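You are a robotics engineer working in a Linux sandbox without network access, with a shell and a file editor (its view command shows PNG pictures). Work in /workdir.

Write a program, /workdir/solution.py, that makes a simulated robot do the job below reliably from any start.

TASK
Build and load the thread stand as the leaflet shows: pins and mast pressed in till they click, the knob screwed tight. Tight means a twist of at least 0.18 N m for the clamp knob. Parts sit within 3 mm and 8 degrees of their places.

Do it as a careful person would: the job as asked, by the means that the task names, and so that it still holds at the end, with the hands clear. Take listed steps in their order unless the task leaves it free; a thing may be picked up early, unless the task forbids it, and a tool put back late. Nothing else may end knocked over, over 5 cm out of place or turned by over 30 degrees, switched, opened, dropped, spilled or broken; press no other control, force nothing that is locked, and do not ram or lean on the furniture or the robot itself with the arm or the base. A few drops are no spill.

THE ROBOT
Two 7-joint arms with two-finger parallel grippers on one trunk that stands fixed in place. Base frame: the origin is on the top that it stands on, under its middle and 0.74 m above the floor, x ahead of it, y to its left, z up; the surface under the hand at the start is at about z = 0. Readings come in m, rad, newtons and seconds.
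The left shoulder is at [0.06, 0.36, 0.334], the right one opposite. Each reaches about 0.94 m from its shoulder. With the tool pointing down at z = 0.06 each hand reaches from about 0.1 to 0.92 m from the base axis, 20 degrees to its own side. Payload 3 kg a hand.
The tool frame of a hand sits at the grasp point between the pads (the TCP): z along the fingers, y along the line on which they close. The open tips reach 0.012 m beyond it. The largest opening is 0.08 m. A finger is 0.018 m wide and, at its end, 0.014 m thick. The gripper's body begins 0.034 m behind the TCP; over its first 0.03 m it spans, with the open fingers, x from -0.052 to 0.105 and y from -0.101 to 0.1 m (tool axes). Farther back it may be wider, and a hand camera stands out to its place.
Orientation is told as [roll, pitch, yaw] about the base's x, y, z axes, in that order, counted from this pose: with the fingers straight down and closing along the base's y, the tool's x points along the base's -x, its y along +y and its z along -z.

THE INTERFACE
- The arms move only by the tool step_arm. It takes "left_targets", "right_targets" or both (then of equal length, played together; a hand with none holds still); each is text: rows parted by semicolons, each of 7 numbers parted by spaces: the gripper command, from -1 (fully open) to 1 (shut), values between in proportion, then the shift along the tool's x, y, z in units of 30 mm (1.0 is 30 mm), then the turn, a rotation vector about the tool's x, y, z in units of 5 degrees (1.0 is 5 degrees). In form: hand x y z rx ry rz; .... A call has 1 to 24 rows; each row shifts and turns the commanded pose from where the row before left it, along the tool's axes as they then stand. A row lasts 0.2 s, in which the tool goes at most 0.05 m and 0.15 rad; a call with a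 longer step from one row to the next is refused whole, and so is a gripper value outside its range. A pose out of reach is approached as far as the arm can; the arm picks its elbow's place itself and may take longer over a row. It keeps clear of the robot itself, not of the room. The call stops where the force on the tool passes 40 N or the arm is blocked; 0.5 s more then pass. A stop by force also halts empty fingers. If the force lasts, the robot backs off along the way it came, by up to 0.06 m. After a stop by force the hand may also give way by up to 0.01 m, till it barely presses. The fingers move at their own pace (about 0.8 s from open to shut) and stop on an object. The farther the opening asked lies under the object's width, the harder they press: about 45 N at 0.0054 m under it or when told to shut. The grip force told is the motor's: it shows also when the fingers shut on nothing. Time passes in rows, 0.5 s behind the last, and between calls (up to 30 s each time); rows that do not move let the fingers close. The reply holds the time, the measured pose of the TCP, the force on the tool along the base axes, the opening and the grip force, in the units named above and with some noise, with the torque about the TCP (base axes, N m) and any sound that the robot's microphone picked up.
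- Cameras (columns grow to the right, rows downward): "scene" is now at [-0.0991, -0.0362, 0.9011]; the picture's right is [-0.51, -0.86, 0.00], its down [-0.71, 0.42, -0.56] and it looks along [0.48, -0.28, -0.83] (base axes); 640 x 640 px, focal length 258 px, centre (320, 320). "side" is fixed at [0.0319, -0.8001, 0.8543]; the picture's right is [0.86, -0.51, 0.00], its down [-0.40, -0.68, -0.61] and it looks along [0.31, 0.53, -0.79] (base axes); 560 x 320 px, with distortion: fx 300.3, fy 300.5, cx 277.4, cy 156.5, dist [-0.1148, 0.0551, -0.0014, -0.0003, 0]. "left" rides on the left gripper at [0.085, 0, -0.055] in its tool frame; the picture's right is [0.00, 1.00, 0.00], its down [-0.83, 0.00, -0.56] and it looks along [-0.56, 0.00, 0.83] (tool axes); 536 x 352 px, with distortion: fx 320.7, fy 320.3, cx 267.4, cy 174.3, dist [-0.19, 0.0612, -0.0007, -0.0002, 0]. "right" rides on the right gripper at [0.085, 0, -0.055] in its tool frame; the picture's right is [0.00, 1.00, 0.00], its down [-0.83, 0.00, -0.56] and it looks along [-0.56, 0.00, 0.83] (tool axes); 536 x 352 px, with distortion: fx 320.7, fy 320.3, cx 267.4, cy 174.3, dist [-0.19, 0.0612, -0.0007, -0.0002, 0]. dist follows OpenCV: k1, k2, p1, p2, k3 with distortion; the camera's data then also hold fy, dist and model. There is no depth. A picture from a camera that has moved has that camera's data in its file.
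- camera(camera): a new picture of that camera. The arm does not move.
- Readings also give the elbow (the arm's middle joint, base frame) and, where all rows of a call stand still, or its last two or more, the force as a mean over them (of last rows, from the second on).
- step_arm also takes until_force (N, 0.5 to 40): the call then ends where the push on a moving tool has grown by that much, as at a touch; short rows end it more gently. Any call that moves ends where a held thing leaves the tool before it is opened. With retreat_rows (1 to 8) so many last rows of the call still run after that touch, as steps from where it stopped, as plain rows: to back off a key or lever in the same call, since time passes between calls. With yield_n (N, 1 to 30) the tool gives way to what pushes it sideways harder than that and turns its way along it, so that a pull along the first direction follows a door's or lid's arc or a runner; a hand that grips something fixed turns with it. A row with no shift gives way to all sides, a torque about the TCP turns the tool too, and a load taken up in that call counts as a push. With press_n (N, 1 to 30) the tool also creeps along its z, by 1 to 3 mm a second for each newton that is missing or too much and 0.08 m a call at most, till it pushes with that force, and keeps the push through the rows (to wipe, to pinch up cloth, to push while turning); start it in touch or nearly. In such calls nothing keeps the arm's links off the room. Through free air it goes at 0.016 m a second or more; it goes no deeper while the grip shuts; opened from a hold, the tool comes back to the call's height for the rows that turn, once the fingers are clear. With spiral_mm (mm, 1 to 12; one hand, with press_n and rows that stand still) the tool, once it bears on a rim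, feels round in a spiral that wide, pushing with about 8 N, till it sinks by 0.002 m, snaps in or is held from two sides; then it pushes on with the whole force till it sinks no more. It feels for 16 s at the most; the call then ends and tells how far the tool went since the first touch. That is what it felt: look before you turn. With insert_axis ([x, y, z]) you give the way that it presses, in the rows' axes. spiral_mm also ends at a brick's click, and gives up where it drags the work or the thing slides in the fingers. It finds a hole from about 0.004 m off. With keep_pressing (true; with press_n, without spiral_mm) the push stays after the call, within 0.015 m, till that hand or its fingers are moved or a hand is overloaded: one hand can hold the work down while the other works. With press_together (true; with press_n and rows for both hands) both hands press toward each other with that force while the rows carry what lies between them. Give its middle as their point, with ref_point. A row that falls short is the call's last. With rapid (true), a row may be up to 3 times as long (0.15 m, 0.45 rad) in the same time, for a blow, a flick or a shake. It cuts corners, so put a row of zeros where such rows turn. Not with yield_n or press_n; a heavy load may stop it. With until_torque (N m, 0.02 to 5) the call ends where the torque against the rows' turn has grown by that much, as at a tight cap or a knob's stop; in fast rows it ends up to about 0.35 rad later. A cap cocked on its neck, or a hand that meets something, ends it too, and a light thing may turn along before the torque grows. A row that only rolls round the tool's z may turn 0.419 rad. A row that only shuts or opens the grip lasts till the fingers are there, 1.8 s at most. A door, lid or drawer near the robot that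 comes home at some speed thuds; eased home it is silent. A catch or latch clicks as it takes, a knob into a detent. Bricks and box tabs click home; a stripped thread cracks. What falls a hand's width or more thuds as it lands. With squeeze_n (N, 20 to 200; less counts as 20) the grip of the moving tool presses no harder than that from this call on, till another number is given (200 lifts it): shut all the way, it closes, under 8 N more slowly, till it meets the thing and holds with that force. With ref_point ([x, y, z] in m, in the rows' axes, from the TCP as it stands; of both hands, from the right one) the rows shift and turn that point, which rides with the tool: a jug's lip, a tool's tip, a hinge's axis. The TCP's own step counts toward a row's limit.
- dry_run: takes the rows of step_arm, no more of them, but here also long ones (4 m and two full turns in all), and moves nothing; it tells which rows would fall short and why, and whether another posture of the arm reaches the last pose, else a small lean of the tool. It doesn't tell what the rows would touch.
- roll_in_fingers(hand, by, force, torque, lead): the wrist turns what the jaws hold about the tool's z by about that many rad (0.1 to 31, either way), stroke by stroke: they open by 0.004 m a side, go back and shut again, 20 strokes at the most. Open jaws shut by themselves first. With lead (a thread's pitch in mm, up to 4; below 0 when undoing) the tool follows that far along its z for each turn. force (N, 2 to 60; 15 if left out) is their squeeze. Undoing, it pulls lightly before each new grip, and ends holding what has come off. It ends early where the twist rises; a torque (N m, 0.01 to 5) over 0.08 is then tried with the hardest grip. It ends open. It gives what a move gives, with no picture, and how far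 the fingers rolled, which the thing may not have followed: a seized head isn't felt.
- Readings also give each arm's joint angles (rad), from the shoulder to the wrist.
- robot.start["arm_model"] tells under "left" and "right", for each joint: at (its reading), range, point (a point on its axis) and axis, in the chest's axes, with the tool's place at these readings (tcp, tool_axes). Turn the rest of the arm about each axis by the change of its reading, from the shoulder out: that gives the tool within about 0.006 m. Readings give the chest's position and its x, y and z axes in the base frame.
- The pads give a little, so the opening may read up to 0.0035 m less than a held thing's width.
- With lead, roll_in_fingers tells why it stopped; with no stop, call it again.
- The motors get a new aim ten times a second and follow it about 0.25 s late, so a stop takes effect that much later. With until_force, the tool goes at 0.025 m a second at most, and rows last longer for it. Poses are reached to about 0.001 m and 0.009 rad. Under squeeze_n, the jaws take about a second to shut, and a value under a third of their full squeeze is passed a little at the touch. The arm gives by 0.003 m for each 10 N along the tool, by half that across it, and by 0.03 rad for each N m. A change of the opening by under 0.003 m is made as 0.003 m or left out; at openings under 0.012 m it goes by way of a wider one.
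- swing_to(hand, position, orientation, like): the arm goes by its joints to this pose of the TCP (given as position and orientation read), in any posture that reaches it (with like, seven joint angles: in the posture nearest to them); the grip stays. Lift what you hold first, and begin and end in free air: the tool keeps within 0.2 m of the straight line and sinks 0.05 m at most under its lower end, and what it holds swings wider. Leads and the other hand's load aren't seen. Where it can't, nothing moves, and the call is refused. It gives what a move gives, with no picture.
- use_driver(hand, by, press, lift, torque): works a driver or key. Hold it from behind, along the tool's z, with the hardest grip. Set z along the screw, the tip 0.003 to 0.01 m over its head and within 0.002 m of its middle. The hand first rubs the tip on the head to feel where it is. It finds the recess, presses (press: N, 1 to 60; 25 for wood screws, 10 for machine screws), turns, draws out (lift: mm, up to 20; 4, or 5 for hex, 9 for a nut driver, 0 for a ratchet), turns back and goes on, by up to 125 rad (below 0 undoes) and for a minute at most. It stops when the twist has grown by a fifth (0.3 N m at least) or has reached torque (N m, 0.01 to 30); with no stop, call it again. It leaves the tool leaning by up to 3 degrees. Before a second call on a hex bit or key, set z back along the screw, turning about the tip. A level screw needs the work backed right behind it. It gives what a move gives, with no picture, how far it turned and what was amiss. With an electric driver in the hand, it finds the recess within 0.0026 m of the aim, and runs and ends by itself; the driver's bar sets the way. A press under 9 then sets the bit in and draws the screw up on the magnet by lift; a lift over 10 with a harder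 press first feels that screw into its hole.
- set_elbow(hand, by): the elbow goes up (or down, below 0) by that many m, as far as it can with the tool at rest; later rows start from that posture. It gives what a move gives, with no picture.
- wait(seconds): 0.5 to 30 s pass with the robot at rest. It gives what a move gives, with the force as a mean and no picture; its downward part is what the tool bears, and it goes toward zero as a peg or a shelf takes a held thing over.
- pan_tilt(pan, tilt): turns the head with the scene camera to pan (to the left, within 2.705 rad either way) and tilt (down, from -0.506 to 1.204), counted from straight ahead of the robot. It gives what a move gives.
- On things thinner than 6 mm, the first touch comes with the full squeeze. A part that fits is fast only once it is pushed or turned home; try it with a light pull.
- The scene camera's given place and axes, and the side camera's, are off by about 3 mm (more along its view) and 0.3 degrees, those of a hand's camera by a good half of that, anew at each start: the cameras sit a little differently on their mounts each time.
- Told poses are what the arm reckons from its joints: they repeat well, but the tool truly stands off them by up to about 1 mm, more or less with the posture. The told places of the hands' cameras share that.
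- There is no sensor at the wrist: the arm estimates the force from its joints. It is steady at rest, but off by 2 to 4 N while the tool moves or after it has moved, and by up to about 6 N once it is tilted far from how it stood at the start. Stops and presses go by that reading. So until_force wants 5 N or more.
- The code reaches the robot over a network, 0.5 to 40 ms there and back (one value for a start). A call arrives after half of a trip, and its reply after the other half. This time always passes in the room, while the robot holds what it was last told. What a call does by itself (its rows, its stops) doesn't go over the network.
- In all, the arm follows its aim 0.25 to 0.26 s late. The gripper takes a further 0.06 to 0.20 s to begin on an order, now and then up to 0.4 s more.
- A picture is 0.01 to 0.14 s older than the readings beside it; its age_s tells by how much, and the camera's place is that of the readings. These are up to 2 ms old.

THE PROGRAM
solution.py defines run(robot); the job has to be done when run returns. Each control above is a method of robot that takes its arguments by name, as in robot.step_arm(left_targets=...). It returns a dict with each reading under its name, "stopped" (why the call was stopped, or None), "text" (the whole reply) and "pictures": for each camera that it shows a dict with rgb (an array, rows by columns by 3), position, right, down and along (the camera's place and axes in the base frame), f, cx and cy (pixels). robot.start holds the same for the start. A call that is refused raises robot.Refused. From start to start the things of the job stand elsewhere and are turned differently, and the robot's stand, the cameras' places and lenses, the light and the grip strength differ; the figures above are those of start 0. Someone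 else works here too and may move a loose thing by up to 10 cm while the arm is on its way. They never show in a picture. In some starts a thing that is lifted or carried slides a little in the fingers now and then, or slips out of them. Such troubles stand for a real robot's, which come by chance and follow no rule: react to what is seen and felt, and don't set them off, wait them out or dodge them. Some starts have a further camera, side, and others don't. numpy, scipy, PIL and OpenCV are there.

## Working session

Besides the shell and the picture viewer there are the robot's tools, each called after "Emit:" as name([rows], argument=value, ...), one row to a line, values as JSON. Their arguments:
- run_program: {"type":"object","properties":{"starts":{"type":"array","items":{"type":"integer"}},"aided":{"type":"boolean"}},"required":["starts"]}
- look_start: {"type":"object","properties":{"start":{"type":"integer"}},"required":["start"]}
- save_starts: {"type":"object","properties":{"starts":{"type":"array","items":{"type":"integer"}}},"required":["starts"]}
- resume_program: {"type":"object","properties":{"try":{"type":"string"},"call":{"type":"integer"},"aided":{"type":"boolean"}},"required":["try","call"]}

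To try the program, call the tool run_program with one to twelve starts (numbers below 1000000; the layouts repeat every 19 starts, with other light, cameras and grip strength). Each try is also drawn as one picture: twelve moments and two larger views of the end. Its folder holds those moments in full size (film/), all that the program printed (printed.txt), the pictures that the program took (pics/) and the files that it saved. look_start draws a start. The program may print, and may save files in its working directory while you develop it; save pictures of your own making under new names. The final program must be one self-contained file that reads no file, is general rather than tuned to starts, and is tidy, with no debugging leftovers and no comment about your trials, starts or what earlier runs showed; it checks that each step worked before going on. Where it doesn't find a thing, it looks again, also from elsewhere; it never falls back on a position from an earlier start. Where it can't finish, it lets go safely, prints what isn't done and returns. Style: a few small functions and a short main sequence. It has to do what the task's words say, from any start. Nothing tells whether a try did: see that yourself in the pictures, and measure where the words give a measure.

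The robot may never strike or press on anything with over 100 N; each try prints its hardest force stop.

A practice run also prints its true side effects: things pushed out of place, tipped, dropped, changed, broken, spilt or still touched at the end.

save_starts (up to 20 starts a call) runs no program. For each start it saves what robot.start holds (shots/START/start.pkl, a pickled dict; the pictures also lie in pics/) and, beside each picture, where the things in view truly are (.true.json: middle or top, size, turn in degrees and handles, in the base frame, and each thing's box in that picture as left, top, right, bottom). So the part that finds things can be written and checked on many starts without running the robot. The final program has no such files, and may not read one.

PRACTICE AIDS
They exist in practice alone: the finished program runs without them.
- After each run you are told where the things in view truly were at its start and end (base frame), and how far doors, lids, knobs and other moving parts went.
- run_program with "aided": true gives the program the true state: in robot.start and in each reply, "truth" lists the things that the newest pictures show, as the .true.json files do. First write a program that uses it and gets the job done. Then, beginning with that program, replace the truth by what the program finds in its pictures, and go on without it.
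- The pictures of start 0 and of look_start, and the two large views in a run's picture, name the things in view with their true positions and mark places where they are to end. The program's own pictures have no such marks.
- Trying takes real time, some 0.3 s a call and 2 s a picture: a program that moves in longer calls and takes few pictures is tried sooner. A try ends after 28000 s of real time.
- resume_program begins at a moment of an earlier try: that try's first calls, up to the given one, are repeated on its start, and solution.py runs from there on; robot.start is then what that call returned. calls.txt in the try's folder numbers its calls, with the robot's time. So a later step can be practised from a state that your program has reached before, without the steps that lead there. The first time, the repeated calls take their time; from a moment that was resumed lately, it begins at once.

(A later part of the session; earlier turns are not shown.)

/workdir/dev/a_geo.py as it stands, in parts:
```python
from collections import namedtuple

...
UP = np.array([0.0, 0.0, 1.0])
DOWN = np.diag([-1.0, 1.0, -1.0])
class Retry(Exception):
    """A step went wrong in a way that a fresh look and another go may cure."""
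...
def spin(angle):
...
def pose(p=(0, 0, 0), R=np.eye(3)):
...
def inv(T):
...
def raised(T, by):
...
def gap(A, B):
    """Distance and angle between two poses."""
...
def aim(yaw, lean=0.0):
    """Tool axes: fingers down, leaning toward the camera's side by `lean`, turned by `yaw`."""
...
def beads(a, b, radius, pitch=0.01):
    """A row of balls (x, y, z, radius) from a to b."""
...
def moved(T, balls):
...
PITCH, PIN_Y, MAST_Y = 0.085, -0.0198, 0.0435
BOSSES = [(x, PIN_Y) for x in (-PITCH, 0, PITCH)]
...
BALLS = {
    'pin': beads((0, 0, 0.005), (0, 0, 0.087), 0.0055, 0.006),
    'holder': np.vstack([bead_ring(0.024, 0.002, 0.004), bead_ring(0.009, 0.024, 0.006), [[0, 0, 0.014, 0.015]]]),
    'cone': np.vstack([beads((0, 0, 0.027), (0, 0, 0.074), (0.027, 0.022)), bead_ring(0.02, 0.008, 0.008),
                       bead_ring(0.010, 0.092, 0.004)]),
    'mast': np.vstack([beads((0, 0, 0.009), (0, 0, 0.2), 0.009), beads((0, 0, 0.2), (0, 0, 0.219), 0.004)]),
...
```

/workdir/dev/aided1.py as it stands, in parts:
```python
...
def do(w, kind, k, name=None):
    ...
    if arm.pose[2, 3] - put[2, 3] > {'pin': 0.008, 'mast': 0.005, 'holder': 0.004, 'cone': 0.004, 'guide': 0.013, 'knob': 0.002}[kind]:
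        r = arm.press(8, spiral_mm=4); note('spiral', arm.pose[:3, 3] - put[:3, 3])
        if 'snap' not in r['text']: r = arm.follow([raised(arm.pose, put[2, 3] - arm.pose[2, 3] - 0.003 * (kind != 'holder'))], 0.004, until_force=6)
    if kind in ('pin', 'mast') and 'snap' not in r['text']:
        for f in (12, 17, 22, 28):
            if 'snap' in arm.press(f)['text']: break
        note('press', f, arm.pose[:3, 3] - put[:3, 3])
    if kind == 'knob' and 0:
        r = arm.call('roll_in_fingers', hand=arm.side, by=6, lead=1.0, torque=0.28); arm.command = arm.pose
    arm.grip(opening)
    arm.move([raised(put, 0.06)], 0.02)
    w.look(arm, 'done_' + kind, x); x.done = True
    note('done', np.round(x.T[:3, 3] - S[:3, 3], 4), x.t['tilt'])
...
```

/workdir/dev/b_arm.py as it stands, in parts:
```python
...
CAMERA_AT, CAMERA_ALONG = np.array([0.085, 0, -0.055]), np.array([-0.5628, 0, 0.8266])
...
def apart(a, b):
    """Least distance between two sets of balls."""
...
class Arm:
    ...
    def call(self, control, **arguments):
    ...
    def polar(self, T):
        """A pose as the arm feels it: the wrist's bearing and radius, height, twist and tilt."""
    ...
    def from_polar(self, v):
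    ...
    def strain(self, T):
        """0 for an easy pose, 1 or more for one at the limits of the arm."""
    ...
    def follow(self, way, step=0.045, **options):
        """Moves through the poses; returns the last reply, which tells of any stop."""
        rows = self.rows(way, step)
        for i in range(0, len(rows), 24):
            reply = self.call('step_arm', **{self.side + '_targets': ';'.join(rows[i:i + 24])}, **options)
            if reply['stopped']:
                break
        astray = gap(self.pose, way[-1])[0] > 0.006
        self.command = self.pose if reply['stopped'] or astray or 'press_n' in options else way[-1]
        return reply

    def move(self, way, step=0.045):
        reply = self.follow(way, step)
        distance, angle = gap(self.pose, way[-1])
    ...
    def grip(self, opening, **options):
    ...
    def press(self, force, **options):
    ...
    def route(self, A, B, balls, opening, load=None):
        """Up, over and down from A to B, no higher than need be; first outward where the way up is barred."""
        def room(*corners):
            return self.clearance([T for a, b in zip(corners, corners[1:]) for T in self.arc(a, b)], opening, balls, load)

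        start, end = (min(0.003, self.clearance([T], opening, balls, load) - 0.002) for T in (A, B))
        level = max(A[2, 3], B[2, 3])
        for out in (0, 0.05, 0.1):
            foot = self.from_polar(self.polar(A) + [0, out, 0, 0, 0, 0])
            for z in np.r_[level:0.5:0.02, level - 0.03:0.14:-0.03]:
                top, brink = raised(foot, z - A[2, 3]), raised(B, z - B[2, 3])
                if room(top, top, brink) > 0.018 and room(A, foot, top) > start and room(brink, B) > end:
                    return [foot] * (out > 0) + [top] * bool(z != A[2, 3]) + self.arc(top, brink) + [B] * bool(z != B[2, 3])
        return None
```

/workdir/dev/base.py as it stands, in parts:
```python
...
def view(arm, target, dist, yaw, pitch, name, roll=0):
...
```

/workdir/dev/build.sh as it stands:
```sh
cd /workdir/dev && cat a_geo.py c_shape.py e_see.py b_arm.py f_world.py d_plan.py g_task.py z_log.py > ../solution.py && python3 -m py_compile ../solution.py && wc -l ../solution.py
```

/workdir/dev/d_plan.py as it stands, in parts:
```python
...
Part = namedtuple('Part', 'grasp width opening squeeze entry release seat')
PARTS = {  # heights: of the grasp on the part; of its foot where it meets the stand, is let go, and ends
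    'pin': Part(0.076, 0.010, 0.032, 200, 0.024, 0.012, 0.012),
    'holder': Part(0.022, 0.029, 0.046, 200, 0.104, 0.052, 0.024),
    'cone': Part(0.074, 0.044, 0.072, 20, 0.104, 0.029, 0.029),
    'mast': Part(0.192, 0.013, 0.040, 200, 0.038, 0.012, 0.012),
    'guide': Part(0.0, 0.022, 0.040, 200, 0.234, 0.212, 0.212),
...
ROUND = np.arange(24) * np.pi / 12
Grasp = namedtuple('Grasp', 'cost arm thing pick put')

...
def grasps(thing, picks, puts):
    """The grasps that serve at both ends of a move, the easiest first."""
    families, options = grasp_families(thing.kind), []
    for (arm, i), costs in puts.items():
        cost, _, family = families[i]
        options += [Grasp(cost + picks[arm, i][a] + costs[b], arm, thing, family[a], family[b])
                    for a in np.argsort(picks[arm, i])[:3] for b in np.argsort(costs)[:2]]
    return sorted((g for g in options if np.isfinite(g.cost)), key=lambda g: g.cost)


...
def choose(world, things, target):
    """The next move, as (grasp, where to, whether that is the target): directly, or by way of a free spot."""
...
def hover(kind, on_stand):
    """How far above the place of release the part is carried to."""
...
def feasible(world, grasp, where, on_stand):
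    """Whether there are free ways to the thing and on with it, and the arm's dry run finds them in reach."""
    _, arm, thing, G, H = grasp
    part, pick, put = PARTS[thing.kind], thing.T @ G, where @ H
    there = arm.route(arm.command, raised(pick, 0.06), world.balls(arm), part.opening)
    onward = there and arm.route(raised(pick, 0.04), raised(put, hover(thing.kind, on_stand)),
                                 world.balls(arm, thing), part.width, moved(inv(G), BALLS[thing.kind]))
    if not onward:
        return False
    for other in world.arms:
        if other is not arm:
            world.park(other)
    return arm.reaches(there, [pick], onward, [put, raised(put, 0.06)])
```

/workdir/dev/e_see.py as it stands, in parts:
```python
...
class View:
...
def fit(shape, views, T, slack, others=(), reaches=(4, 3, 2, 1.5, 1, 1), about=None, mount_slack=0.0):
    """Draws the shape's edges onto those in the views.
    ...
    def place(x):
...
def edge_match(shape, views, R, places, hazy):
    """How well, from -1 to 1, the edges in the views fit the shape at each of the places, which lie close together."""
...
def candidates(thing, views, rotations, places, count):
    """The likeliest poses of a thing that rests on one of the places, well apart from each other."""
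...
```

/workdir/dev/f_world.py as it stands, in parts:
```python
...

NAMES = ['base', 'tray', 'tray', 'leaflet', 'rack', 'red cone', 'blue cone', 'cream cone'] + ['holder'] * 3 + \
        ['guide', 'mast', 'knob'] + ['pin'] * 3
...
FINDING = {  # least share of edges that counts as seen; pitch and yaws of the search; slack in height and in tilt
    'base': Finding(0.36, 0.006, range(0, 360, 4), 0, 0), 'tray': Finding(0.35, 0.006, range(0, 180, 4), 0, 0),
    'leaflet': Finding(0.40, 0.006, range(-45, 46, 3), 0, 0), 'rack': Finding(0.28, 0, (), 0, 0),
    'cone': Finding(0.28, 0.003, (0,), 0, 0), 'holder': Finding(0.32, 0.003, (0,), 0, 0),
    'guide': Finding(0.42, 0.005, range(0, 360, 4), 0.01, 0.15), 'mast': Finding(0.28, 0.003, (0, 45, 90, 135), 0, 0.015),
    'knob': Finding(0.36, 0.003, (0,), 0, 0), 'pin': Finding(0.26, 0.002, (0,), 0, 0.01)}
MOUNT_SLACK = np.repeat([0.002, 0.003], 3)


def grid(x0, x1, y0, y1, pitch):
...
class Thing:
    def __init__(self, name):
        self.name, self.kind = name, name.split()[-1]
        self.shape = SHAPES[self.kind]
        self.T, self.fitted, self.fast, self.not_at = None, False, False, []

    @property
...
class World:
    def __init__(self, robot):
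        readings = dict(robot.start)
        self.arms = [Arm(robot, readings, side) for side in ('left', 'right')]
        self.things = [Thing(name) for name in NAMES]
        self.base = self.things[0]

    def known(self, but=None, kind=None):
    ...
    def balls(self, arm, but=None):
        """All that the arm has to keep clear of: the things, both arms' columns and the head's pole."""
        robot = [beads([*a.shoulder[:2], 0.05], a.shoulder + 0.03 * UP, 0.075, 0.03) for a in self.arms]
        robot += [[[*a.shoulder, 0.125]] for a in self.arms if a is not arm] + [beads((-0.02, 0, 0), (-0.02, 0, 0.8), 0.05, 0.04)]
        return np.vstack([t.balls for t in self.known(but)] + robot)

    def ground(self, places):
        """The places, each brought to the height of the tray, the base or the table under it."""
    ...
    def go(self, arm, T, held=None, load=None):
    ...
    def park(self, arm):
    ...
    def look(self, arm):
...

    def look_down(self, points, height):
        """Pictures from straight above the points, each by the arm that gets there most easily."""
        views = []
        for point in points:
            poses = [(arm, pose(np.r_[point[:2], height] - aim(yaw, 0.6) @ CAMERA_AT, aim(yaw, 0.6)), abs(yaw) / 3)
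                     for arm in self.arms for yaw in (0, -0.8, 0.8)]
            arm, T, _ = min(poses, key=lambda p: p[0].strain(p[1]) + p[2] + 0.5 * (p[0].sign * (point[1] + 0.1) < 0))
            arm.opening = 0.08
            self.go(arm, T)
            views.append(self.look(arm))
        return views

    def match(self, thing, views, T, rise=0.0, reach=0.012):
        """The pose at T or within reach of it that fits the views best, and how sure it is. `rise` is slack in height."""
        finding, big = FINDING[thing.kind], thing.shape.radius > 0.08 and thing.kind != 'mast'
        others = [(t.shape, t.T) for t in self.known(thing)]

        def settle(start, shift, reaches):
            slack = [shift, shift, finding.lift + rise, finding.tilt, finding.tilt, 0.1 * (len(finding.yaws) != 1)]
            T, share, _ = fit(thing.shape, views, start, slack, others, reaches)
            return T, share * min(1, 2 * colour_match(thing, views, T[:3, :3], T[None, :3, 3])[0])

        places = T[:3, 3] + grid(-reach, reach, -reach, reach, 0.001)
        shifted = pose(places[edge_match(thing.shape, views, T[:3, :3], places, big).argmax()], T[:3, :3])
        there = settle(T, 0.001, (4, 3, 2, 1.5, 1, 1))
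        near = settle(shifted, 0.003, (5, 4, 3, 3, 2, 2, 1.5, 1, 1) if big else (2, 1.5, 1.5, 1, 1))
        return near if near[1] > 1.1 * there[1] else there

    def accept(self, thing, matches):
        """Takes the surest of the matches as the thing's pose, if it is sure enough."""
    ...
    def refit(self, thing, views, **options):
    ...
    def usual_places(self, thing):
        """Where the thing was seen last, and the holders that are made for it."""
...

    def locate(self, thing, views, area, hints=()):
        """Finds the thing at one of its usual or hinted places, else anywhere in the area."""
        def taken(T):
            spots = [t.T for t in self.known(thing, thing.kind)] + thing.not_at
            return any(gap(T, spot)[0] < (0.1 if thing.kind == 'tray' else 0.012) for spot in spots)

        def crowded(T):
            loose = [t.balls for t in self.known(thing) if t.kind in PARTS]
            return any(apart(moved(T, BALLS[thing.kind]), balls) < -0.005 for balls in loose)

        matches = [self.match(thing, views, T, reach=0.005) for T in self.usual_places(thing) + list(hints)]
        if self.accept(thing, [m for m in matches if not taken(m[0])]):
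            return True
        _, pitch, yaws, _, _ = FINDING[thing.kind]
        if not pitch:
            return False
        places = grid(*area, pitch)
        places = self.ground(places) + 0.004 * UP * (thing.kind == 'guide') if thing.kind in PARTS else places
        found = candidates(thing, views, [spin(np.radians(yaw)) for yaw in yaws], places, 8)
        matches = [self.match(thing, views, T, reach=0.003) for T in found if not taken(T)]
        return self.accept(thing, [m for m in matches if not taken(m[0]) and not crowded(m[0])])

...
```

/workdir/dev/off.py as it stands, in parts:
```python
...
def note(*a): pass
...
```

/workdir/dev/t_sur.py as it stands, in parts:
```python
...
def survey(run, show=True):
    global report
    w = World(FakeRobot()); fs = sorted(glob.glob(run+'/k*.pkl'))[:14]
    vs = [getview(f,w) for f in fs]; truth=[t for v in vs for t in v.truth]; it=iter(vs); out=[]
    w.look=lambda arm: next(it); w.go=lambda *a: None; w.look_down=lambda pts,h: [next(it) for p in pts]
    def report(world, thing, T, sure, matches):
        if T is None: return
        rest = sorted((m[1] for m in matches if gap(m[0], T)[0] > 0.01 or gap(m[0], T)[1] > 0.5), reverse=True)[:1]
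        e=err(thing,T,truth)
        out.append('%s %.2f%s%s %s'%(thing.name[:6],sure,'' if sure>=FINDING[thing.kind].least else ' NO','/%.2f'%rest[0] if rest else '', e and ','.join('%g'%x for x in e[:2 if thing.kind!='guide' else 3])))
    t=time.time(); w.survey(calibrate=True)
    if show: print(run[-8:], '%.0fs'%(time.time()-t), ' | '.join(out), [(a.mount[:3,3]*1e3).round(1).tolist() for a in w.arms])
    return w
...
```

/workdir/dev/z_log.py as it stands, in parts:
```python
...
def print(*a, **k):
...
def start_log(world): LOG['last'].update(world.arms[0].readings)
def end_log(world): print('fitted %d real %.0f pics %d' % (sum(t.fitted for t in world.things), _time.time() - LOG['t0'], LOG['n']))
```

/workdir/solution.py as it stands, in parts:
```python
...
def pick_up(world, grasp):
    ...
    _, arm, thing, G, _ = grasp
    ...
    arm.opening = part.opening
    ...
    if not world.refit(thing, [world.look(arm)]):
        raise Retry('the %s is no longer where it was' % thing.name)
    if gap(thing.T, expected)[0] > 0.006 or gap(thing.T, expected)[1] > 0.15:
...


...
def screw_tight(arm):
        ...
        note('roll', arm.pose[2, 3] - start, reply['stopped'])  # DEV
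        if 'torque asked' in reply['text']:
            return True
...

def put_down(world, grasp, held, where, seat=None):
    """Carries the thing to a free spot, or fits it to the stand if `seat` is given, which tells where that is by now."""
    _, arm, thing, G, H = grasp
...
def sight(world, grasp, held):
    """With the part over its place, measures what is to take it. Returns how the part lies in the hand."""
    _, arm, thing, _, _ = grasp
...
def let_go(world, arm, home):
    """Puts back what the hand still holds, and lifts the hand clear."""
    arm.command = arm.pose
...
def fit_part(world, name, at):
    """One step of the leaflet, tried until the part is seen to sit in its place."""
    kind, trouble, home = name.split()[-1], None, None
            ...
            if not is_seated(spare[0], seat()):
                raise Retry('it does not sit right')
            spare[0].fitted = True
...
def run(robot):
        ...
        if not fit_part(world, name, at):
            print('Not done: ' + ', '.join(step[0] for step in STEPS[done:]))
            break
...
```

```bash
cd /workdir; cp -r dev dev_013; python3 - <<'E'
p='dev/b_arm.py'; s=open(p).read()
s=s.replace("""        self.command = self.pose if reply['stopped'] or astray or 'press_n' in options else way[-1]
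        return reply
""","""        self.command = self.pose if reply['stopped'] or astray or 'press_n' in options else way[-1]
        if 'left the tool' in (reply['stopped'] or ''):
            raise Retry('it slipped out of the fingers')
        return reply
""")
s=s.replace("""                if room(top, top, brink) > 0.018 and room(A, foot, top) > start and room(brink, B) > end:
""","""                if (max(self.strain(top), self.strain(brink)) <= limit and room(top, top, brink) > 0.018
                        and room(A, foot, top) > start and room(brink, B) > end):
""")
s=s.replace("""        level = max(A[2, 3], B[2, 3])
""","""        level, limit = max(A[2, 3], B[2, 3]), max(1, self.strain(A), self.strain(B)) + 0.05
""")
open(p,'w').write(s)

p='dev/f_world.py'; s=open(p).read()
s=s.replace("""MOUNT_SLACK = np.repeat([0.002, 0.003], 3)
""","""MOUNT_SLACK = np.array([0.001, 0.001, 0.002, 0.003, 0.003, 0.003])
LOOKOUTS = [(0.37, 0.33), (0.29, 0.16), (0.39, -0.01), (0.29, -0.15), (0.39, -0.3), (0.33, -0.49)]
AREA = (0.1, 0.7, -0.8, 0.55)
""")
s=s.replace("""        self.T, self.fitted, self.fast, self.not_at = None, False, False, []
""","""        self.T, self.fitted, self.fast, self.not_at, self.failed = None, False, False, [], []
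""")
s=s.replace("""        self.base = self.things[0]
""","""        self.base, self.first_views = self.things[0], []
""")
s=s.replace("""        robot += [[[*a.shoulder, 0.125]] for a in self.arms if a is not arm] + [beads((-0.02, 0, 0), (-0.02, 0, 0.8), 0.05, 0.04)]
        return np.vstack([t.balls for t in self.known(but)] + robot)
""","""        robot += [beads(a.shoulder, a.shoulder + 0.33 * UP, (0.125, 0.11), 0.05) for a in self.arms if a is not arm]
        return np.vstack([t.balls for t in self.known(but)] + robot + [beads((-0.02, 0, 0), (-0.02, 0, 0.8), 0.05, 0.04)])
""")
a=s.index("    def look_down("); b=s.index("    def match(")
s=s[:a]+'''    def look_from(self, stops):
        """Pictures from those of the (arm, pose) pairs that can be reached."""
        views = []
        for arm, T in stops:
            try:
                arm.opening = 0.08
                self.go(arm, T)
                views.append(self.look(arm))
            except Retry as trouble:
                print('One view is left out: %s' % trouble)
        return views

    def lookout(self, point, height):
        """The arm and pose that bring a camera most easily straight above the point."""
        stops = [(arm, pose(np.r_[point[:2], height] - aim(yaw, 0.6) @ CAMERA_AT, aim(yaw, 0.6)))
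                 for arm in self.arms for yaw in (0, -0.8, 0.8)]
        return min(stops, key=lambda s: s[0].strain(s[1]) + gap(s[1], pose(R=aim(0, 0.6)))[1] / 3
                   + 0.5 * (s[0].sign * (point[1] + 0.1) < 0))

'''+s[b:]
s=s.replace("""            slack = [shift, shift, finding.lift + rise, finding.tilt, finding.tilt, 0.1 * (len(finding.yaws) != 1)]
""","""            tilt = finding.tilt * (not thing.fast)
            slack = [shift, shift, finding.lift + rise, tilt, tilt, 0.1 * (len(finding.yaws) != 1)]
""")
a=s.index("    def locate(")
s=s[:a]+'''    def search(self, thing, views, area):
        """Matches anywhere in the area; edges that were there at the first look don't count for a lost part."""
        finding, places = FINDING[thing.kind], grid(*area, FINDING[thing.kind].pitch)
        if thing.kind in PARTS:
            places = self.ground(places) + 0.004 * UP * (thing.kind == 'guide')
        found = candidates(thing, views, [spin(np.radians(yaw)) for yaw in finding.yaws], places, 8)
        matches = [self.match(thing, views, T, reach=0.003) for T in found]
        if thing.kind in ('pin', 'mast'):
            matches = [(T, sure - max(0, edge_match(thing.shape, self.first_views, T[:3, :3], T[None, :3, 3], False)[0]))
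                       for T, sure in matches]
        return matches

    def locate(self, thing, views, hints=()):
        """Finds the thing at one of its usual or hinted places, else anywhere."""
        def vacant(T):
            spots = [t.T for t in self.known(thing, thing.kind)] + thing.not_at
            return all(gap(T, spot)[0] > (0.1 if thing.kind == 'tray' else 0.012) for spot in spots)

        def roomy(T):
            loose = [t.balls for t in self.known(thing) if t.kind in PARTS]
            return all(apart(moved(T, BALLS[thing.kind]), balls) > -0.005 for balls in loose)

        matches = [self.match(thing, views, T, reach=0.005) for T in self.usual_places(thing) + list(hints) if vacant(T)]
        if self.accept(thing, matches):
            return True
        matches = self.search(thing, views, AREA) if FINDING[thing.kind].pitch else []
        return self.accept(thing, [m for m in matches if vacant(m[0]) and roomy(m[0])])

    def calibrate(self, views):
        """Learns how each camera sits on its hand by looking at the base from four sides."""
        for arm in self.arms[::-1]:
            bearing, radius, height = arm.polar(pose(self.base.T[:3, 3] + 0.28 * UP, DOWN))[:3]
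            own = [view for view in views if view.arm is arm] + self.look_from(
                (arm, arm.from_polar([bearing, np.clip(radius, 0.36, 0.62), height, twist * arm.sign, 0, 0]))
                for twist in (-2.1, -0.7, 0.7, 2.1))
            _, share, mount = fit(self.base.shape, own, self.base.T, [0.01, 0.01, 0, 0, 0, 0.1],
                                  reaches=(6, 6, 4, 3, 2, 1.5, 1, 1), mount_slack=MOUNT_SLACK)
            note('mount', arm.side, share, mount[:3, 3])  # DEV
            if share < FINDING['base'].least:
                raise Retry('the %s camera could not be calibrated on the base' % arm.side)
            arm.mount = arm.mount @ mount

    def survey(self, shift=0.0, lost=None, near=(), hints=()):
        """Looks over the work area, and closely at the points `near`, and finds all that is not yet on the stand."""
        views = self.look_from([self.lookout(point, 0.36) for point in near]
                               + [self.lookout(np.add(point, shift), 0.43) for point in LOOKOUTS])
        if not self.locate(self.base, views):
            raise Retry('the base is not in sight')
        if not self.first_views:
            self.calibrate(views)
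            self.refit(self.base, views)
        for thing in sorted(self.things[1:], key=lambda t: t is lost):
            if not thing.fitted and not self.locate(thing, views, hints if thing is lost else ()) and thing.kind in PARTS:
                thing.T = None
        self.first_views = self.first_views or views
'''
open(p,'w').write(s)

p='dev/d_plan.py'; s=open(p).read()
s=s.replace("'holder': Part(0.022, 0.029, 0.046, 200, 0.104, 0.052, 0.024)","'holder': Part(0.022, 0.029, 0.046, 200, 0.104, 0.056, 0.024)")
s=s.replace("Grasp = namedtuple('Grasp', 'cost arm thing pick put')","Grasp = namedtuple('Grasp', 'cost arm thing family pick put')")
s=s.replace("""        options += [Grasp(cost + picks[arm, i][a] + costs[b], arm, thing, family[a], family[b])
""","""        cost += sum(0.3 + 0.4 * (failed.family == i) for failed in thing.failed if failed.arm is arm)
        options += [Grasp(cost + picks[arm, i][a] + costs[b], arm, thing, i, family[a], family[b])
""")
s=s.replace("""    _, arm, thing, G, H = grasp
    part, pick, put = PARTS[thing.kind], thing.T @ G, where @ H
""","""    arm, thing = grasp.arm, grasp.thing
    part, pick, put = PARTS[thing.kind], thing.T @ grasp.pick, where @ grasp.put
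""").replace("moved(inv(G), BALLS[thing.kind]))\n    if not onward","moved(inv(grasp.pick), BALLS[thing.kind]))\n    if not onward")
open(p,'w').write(s)
E
cat > dev/g_task.py <<'E'


# ---------------------------------------------------------------- the job

STEPS = ([('pin', at) for at in BOSSES] + [('holder', at) for at in BOSSES]
         + list(zip(('red cone', 'cream cone', 'blue cone'), BOSSES))
         + [(name, (0, MAST_Y)) for name in ('mast', 'guide', 'knob')])
CLICKING = ('pin', 'mast')
TIGHT = 0.3


def mate_of(world, kind):
    """The thing whose place tells most exactly where a part of this kind has to go."""
    return world.known(kind={'guide': 'mast', 'knob': 'guide'}.get(kind, 'base'))[0]


def seat_of(world, kind, at):
    T, mate = world.base.T @ pose([*at, PARTS[kind].seat]), mate_of(world, kind)
    if mate is not world.base:
        T[:2, 3] = mate.T[:2, 3]
    return T


def is_seated(thing, seat):
    offset = thing.T[:3, 3] - seat[:3, 3]
    if thing.kind in CLICKING + ('knob',):
        return thing.fast and np.hypot(*offset[:2]) < 0.006
    turned = thing.kind == 'guide' and gap(thing.T, seat)[1] > 0.12
    return np.hypot(*offset[:2]) < 0.004 and abs(offset[2]) < 0.003 and not turned


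def pick_up(world, grasp):
    """Takes a closer look at the thing, grips and lifts it. Returns how it lies in the hand."""
    arm, thing, expected = grasp.arm, grasp.thing, grasp.thing.T
    part = PARTS[thing.kind]
    arm.opening = part.opening
    world.go(arm, raised(thing.T @ grasp.pick, 0.06))
    if not world.refit(thing, [world.look(arm)], reach=0.006) or gap(thing.T, expected)[0] > 0.005:
        raise Retry('it is no longer where it was')
    at = thing.T @ grasp.pick
    arm.settle(raised(at, 0.03))
    arm.follow([at], 0.005, until_force=10)
    if arm.pose[2, 3] > at[2, 3] + 0.003:
        raise Retry('the fingers met something on their way to it')
    arm.grip(0, squeeze_n=part.squeeze)
    if abs(arm.width - part.width) > 0.005:
        thing.not_at += [thing.T] * (arm.width < 0.002)
        arm.grip(part.opening)
        raise Retry('the fingers missed it')
    held = pose((inv(arm.pose) @ at)[:3, 3] * [1, 0, 1]) @ inv(grasp.pick)
    thing.fast = False
    arm.move([raised(arm.command, 0.04)], 0.012)
    return held


def lower(arm, put, depth):
    """Lowers the held part into an opening that deep, feeling for it if stopped at the rim. Tells whether it went in."""
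    def sink():
        arm.follow([raised(arm.command, min(0, put[2, 3] - 0.004 - arm.command[2, 3]))], 0.005, until_force=6)
        note('down', arm.pose[:3, 3] - put[:3, 3])  # DEV
        return arm.pose[2, 3] < put[2, 3] + min(0.6 * depth, 0.015) or 'snap' in arm.heard

    arm.heard = ''
    for spiral in (3, 6):
        arm.settle(raised(put, depth + 0.012))
        if sink():
            return True
        caught = 'sank' in arm.press(8, spiral_mm=spiral)['text']
        if sink() or caught and depth < 0.03:
            return True
        arm.move([raised(arm.command, max(0, put[2, 3] + depth + 0.012 - arm.command[2, 3]))], 0.012)
    return False


def click_in(arm):
    for force in (13, 18, 23, 28, 33):
        if 'snap' not in arm.heard:
            arm.press(force)
    return 'snap' in arm.heard


def screw_tight(arm):
    start = arm.pose[2, 3]
    for _ in range(7):
        reply = arm.call('roll_in_fingers', hand=arm.side, by=12, lead=1.0, torque=TIGHT)
        arm.command = arm.pose
        note('roll', arm.pose[2, 3] - start, reply['stopped'])  # DEV
        if 'torque asked' in reply['text']:
            return True
    return False


def sight(world, grasp, held):
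    """With the part over its place, measures what is to take it. Returns how the part lies in the hand."""
    arm, thing, mate = grasp.arm, grasp.thing, mate_of(world, grasp.thing.kind)
    if thing.kind == 'guide':
        thing.T = arm.pose @ held
        held = inv(arm.pose) @ fit(thing.shape, [world.look(arm)], thing.T, [0.003, 0.0005, 0.003, 0.01, 0.08, 0.01],
                                   reaches=(12, 8, 5, 3, 2, 1.5, 1, 1), about=arm.pose)[0]
        arm.move([pose(arm.command[:3, 3] - 0.03 * thing.T[:3, 1], arm.command[:3, :3])])
    thing.T = arm.pose @ held
    if not world.refit(mate, [world.look(arm)], reach=0.006):
        raise Retry('the %s is no longer where it was' % mate.name)
    return held


def put_down(world, grasp, held, where, seat=None):
    """Carries the thing to a free spot, or fits it to the stand if `seat` is given, which tells where that is by now."""
    arm, thing = grasp.arm, grasp.thing
    part, turned = PARTS[thing.kind], grasp.put @ inv(grasp.pick)
    world.go(arm, raised(where @ grasp.put, hover(thing.kind, seat is not None)), thing, moved(held, BALLS[thing.kind]))
    if seat is None:
        arm.follow([raised(where @ turned @ inv(held), -0.004)], 0.005, until_force=6)
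    else:
        held = sight(world, grasp, held)
        if not lower(arm, raised(seat(), part.release - part.seat) @ turned @ inv(held), part.entry - part.release):
            raise Retry('it does not go in')
        thing.fast = screw_tight(arm) if thing.kind == 'knob' else thing.kind in CLICKING and click_in(arm)
        where = seat()
    thing.T = where @ turned
    arm.grip(part.opening)
    arm.move([raised(arm.pose, 0.06)], 0.02)
    if not world.refit(thing, [world.look(arm)], rise=0 if thing.fast or seat is None else 0.003, reach=0.002):
        raise Retry('it is not where it was put')


def let_go(world, grasp, origin):
    """Puts back what the hand still holds, and lifts the hand clear."""
    arm, thing = grasp.arm, grasp.thing
    arm.command = arm.pose
    try:
        if arm.opening == 0 and arm.width > 0.004:
            arm.move([raised(arm.command, 0.02)], 0.012)
            world.go(arm, raised(origin @ grasp.pick, 0.04), thing, moved(inv(grasp.pick), BALLS[thing.kind]))
            lower(arm, origin @ grasp.pick, 0.02)
            thing.T = origin
    except Retry as trouble:
        print('It cannot be put back: %s' % trouble)
    if arm.opening == 0 and arm.width > 0.004:
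        with suppress(Retry):
            arm.follow([raised(arm.command, -arm.command[2, 3])], 0.005, until_force=6)
    with suppress(Retry):
        arm.grip(PARTS[thing.kind].opening)
    arm.follow([raised(arm.command, np.clip(0.2 - arm.command[2, 3], 0.03, 0.12))], 0.02, until_force=15)


def bring(world, name, seat, moves):
    """Makes one move with a part of that name, noting it in `moves`, unless one sits in its seat: that is returned."""
    spare = [t for t in world.known() if t.name == name and not t.fitted]
    if not spare:
        raise Retry('none is in sight')
    part = PARTS[spare[0].kind]
    spare = [t for t in spare if np.linalg.norm((t.T - seat())[:2, 3]) < 0.03][:1] or spare
    if is_seated(spare[0], seat()):
        return spare[0]
    grasp, where, direct = choose(world, spare, raised(seat(), part.release - part.seat))
    moves.append((grasp, grasp.thing.T))
    put_down(world, grasp, pick_up(world, grasp), where, seat if direct else None)
    if direct and not is_seated(grasp.thing, seat()):
        raise Retry('it does not sit right')
    return None


def fit_part(world, name, at):
    """One step of the leaflet, tried until the part is seen to sit in its place."""
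    seat = partial(seat_of, world, name.split()[-1], at)
    for attempt in range(12):
        moves = []
        try:
            thing = bring(world, name, seat, moves)
            if thing:
                thing.fitted = True
                return True
        except Retry as trouble:
            print('%s: %s' % (name, trouble))
            note('RETRY')  # DEV
            recover(world, moves, seat, attempt)
    return False


def recover(world, moves, seat, attempt):
    """Frees the hand and looks again, most closely where the part was last in the hand."""
    lost = {}
    for grasp, origin in moves:
        near = [grasp.arm.pose[:2, 3] + 0.05 * spin(a + attempt)[:2, 0] for a in (0, 2.1, 4.2)]
        lost = dict(lost=grasp.thing, near=near, hints=[origin, seat()])
        grasp.thing.failed.append(grasp)
        let_go(world, grasp, origin)
    with suppress(Retry):
        world.survey(0.02 * (-1) ** attempt, **lost)


def look_round(world):
    """Surveys the table, from other points each time, until all things are found."""
    for arm in world.arms:
        arm.follow([raised(arm.command, max(0, 0.36 - arm.command[2, 3]))])
    for shift in (0, 0.03, -0.03):
        with suppress(Retry):
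            world.survey(shift)
            if len(world.known()) == len(world.things):
                break
    return bool(world.first_views)


def run(robot):
    world = World(robot)
    start_log(world)  # DEV
    steps = list(STEPS)
    if look_round(world):
        while steps and fit_part(world, *steps[0]):
            steps.pop(0)
    for arm in world.arms:
        with suppress(Retry):
            world.park(arm)
    print('Not done: ' + ', '.join(name for name, _ in steps) if steps else 'The thread stand is built and loaded.')
    end_log(world)  # DEV
E
sed -i 's/^from collections import namedtuple/from collections import namedtuple\nfrom contextlib import suppress\nfrom functools import partial/' dev/a_geo.py
python3 - <<'E'
p='/workdir/dev/t_sur.py'; s=open(p).read()
s=s.replace("w.look=lambda arm: next(it); w.go=lambda *a: None; w.look_down=lambda pts,h: [next(it) for p in pts]","w.look=lambda arm: next(it); w.go=lambda *a: None").replace("w.survey(calibrate=True)","w.survey()")
open(p,'w').write(s)
E
sh dev/build.sh; python3 dev/t_sur.py runs/013_start105; cat dev/t_plan.py
```

```text
1118 ../solution.py
start105 110s base 0.50/0.36 -0,-1.7 | base 0.68 0,-0.8 | tray 0.56/0.53 -0.7,0.5 | tray 0.53/0.53 0.9,0.1 | leafle 0.24 NO/0.22 -308.2,-51.2 | rack 0.40/0.17 -0.2,-0.3 | red co 0.51/0.11 -0.5,-0.1 | blue c 0.49/0.11 -0.9,-1 | cream  0.52/0.19 -0.7,-0.8 | holder 0.66/0.66 -0.2,-1.2 | holder 0.66/0.62 -1.2,-0.4 | holder 0.62/0.17 -0.6,-1.1 | guide 0.71/0.58 0,-0.3,-0.4 | mast 0.42 -0.3,-0.2 | knob 0.57/0.30 -0.5,0.2 | pin 0.38/0.37 -0.2,-0.7 | pin 0.37/0.34 -0.4,-0.4 | pin 0.34 -0.3,-0.4 [[0.2, 0.1, -4.1], [-0.9, 0.4, -1.4]]
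import sys, os, pickle, json, glob
os.chdir('/tmp')
src=''.join(open('/workdir/dev/'+f).read() for f in ('a_geo.py','b_arm.py','d_plan.py','z_log.py','aided1.py'))
exec(src)
class Fake: pass
for i in map(int,sys.argv[1:]):
    r=Fake(); r.start=pickle.load(open(f'/workdir/shots/{i}/start.pkl','rb'))
    T={}
    for f in glob.glob(f'/workdir/shots/{i}/pics/*.true.json'):
        for t in json.load(open(f))['things']: T[(t['name'],tuple(t['centre']))]=t
    r.start['truth']=list(T.values())
    w=W(r); out=[]
    if sum(x.kind=='tray' for x in w.things)<2: out.append('(tray missing)')
    for kind,k,name in [('pin', k, None) for k in range(3)] + [('holder', k, None) for k in range(3)] + [('cone', k, n) for k, n in enumerate(('red', 'cream', 'blue'))] + [(n, 0, None) for n in ('mast', 'guide', 'knob')]:
        S=seat_of(w,kind,k); opts=[]
        for x in w.things:
            if x.kind == kind and not x.done and (name is None or name in x.name):
                opts += [(*o, x) for o in grasp_options(w.arms, kind, x.T, S, w.balls(x))]
        opts.sort(key=lambda o:o[0]); got=None
        for cost,arm,G,H,x in opts:
            if arm.route(raised(x.T@G,0.04), raised(S@H,GRASP[kind][4]), w.balls(x), GRASP[kind][2], moved(inv(G),BALLS[kind])): got=1; break
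        if not got:
            out.append(f'{kind}:NONE({len(opts)})'); x=[x for x in w.things if x.kind==kind and not x.done and (name is None or name in x.name)][0]
        else: out.append(f'{kind[0]}{arm.side[0].upper()}{cost:.1f}')
        x.done=True; x.T=raised(S,-0.028*(kind=='holder'))
    print(i,' '.join(out),flush=True)
```

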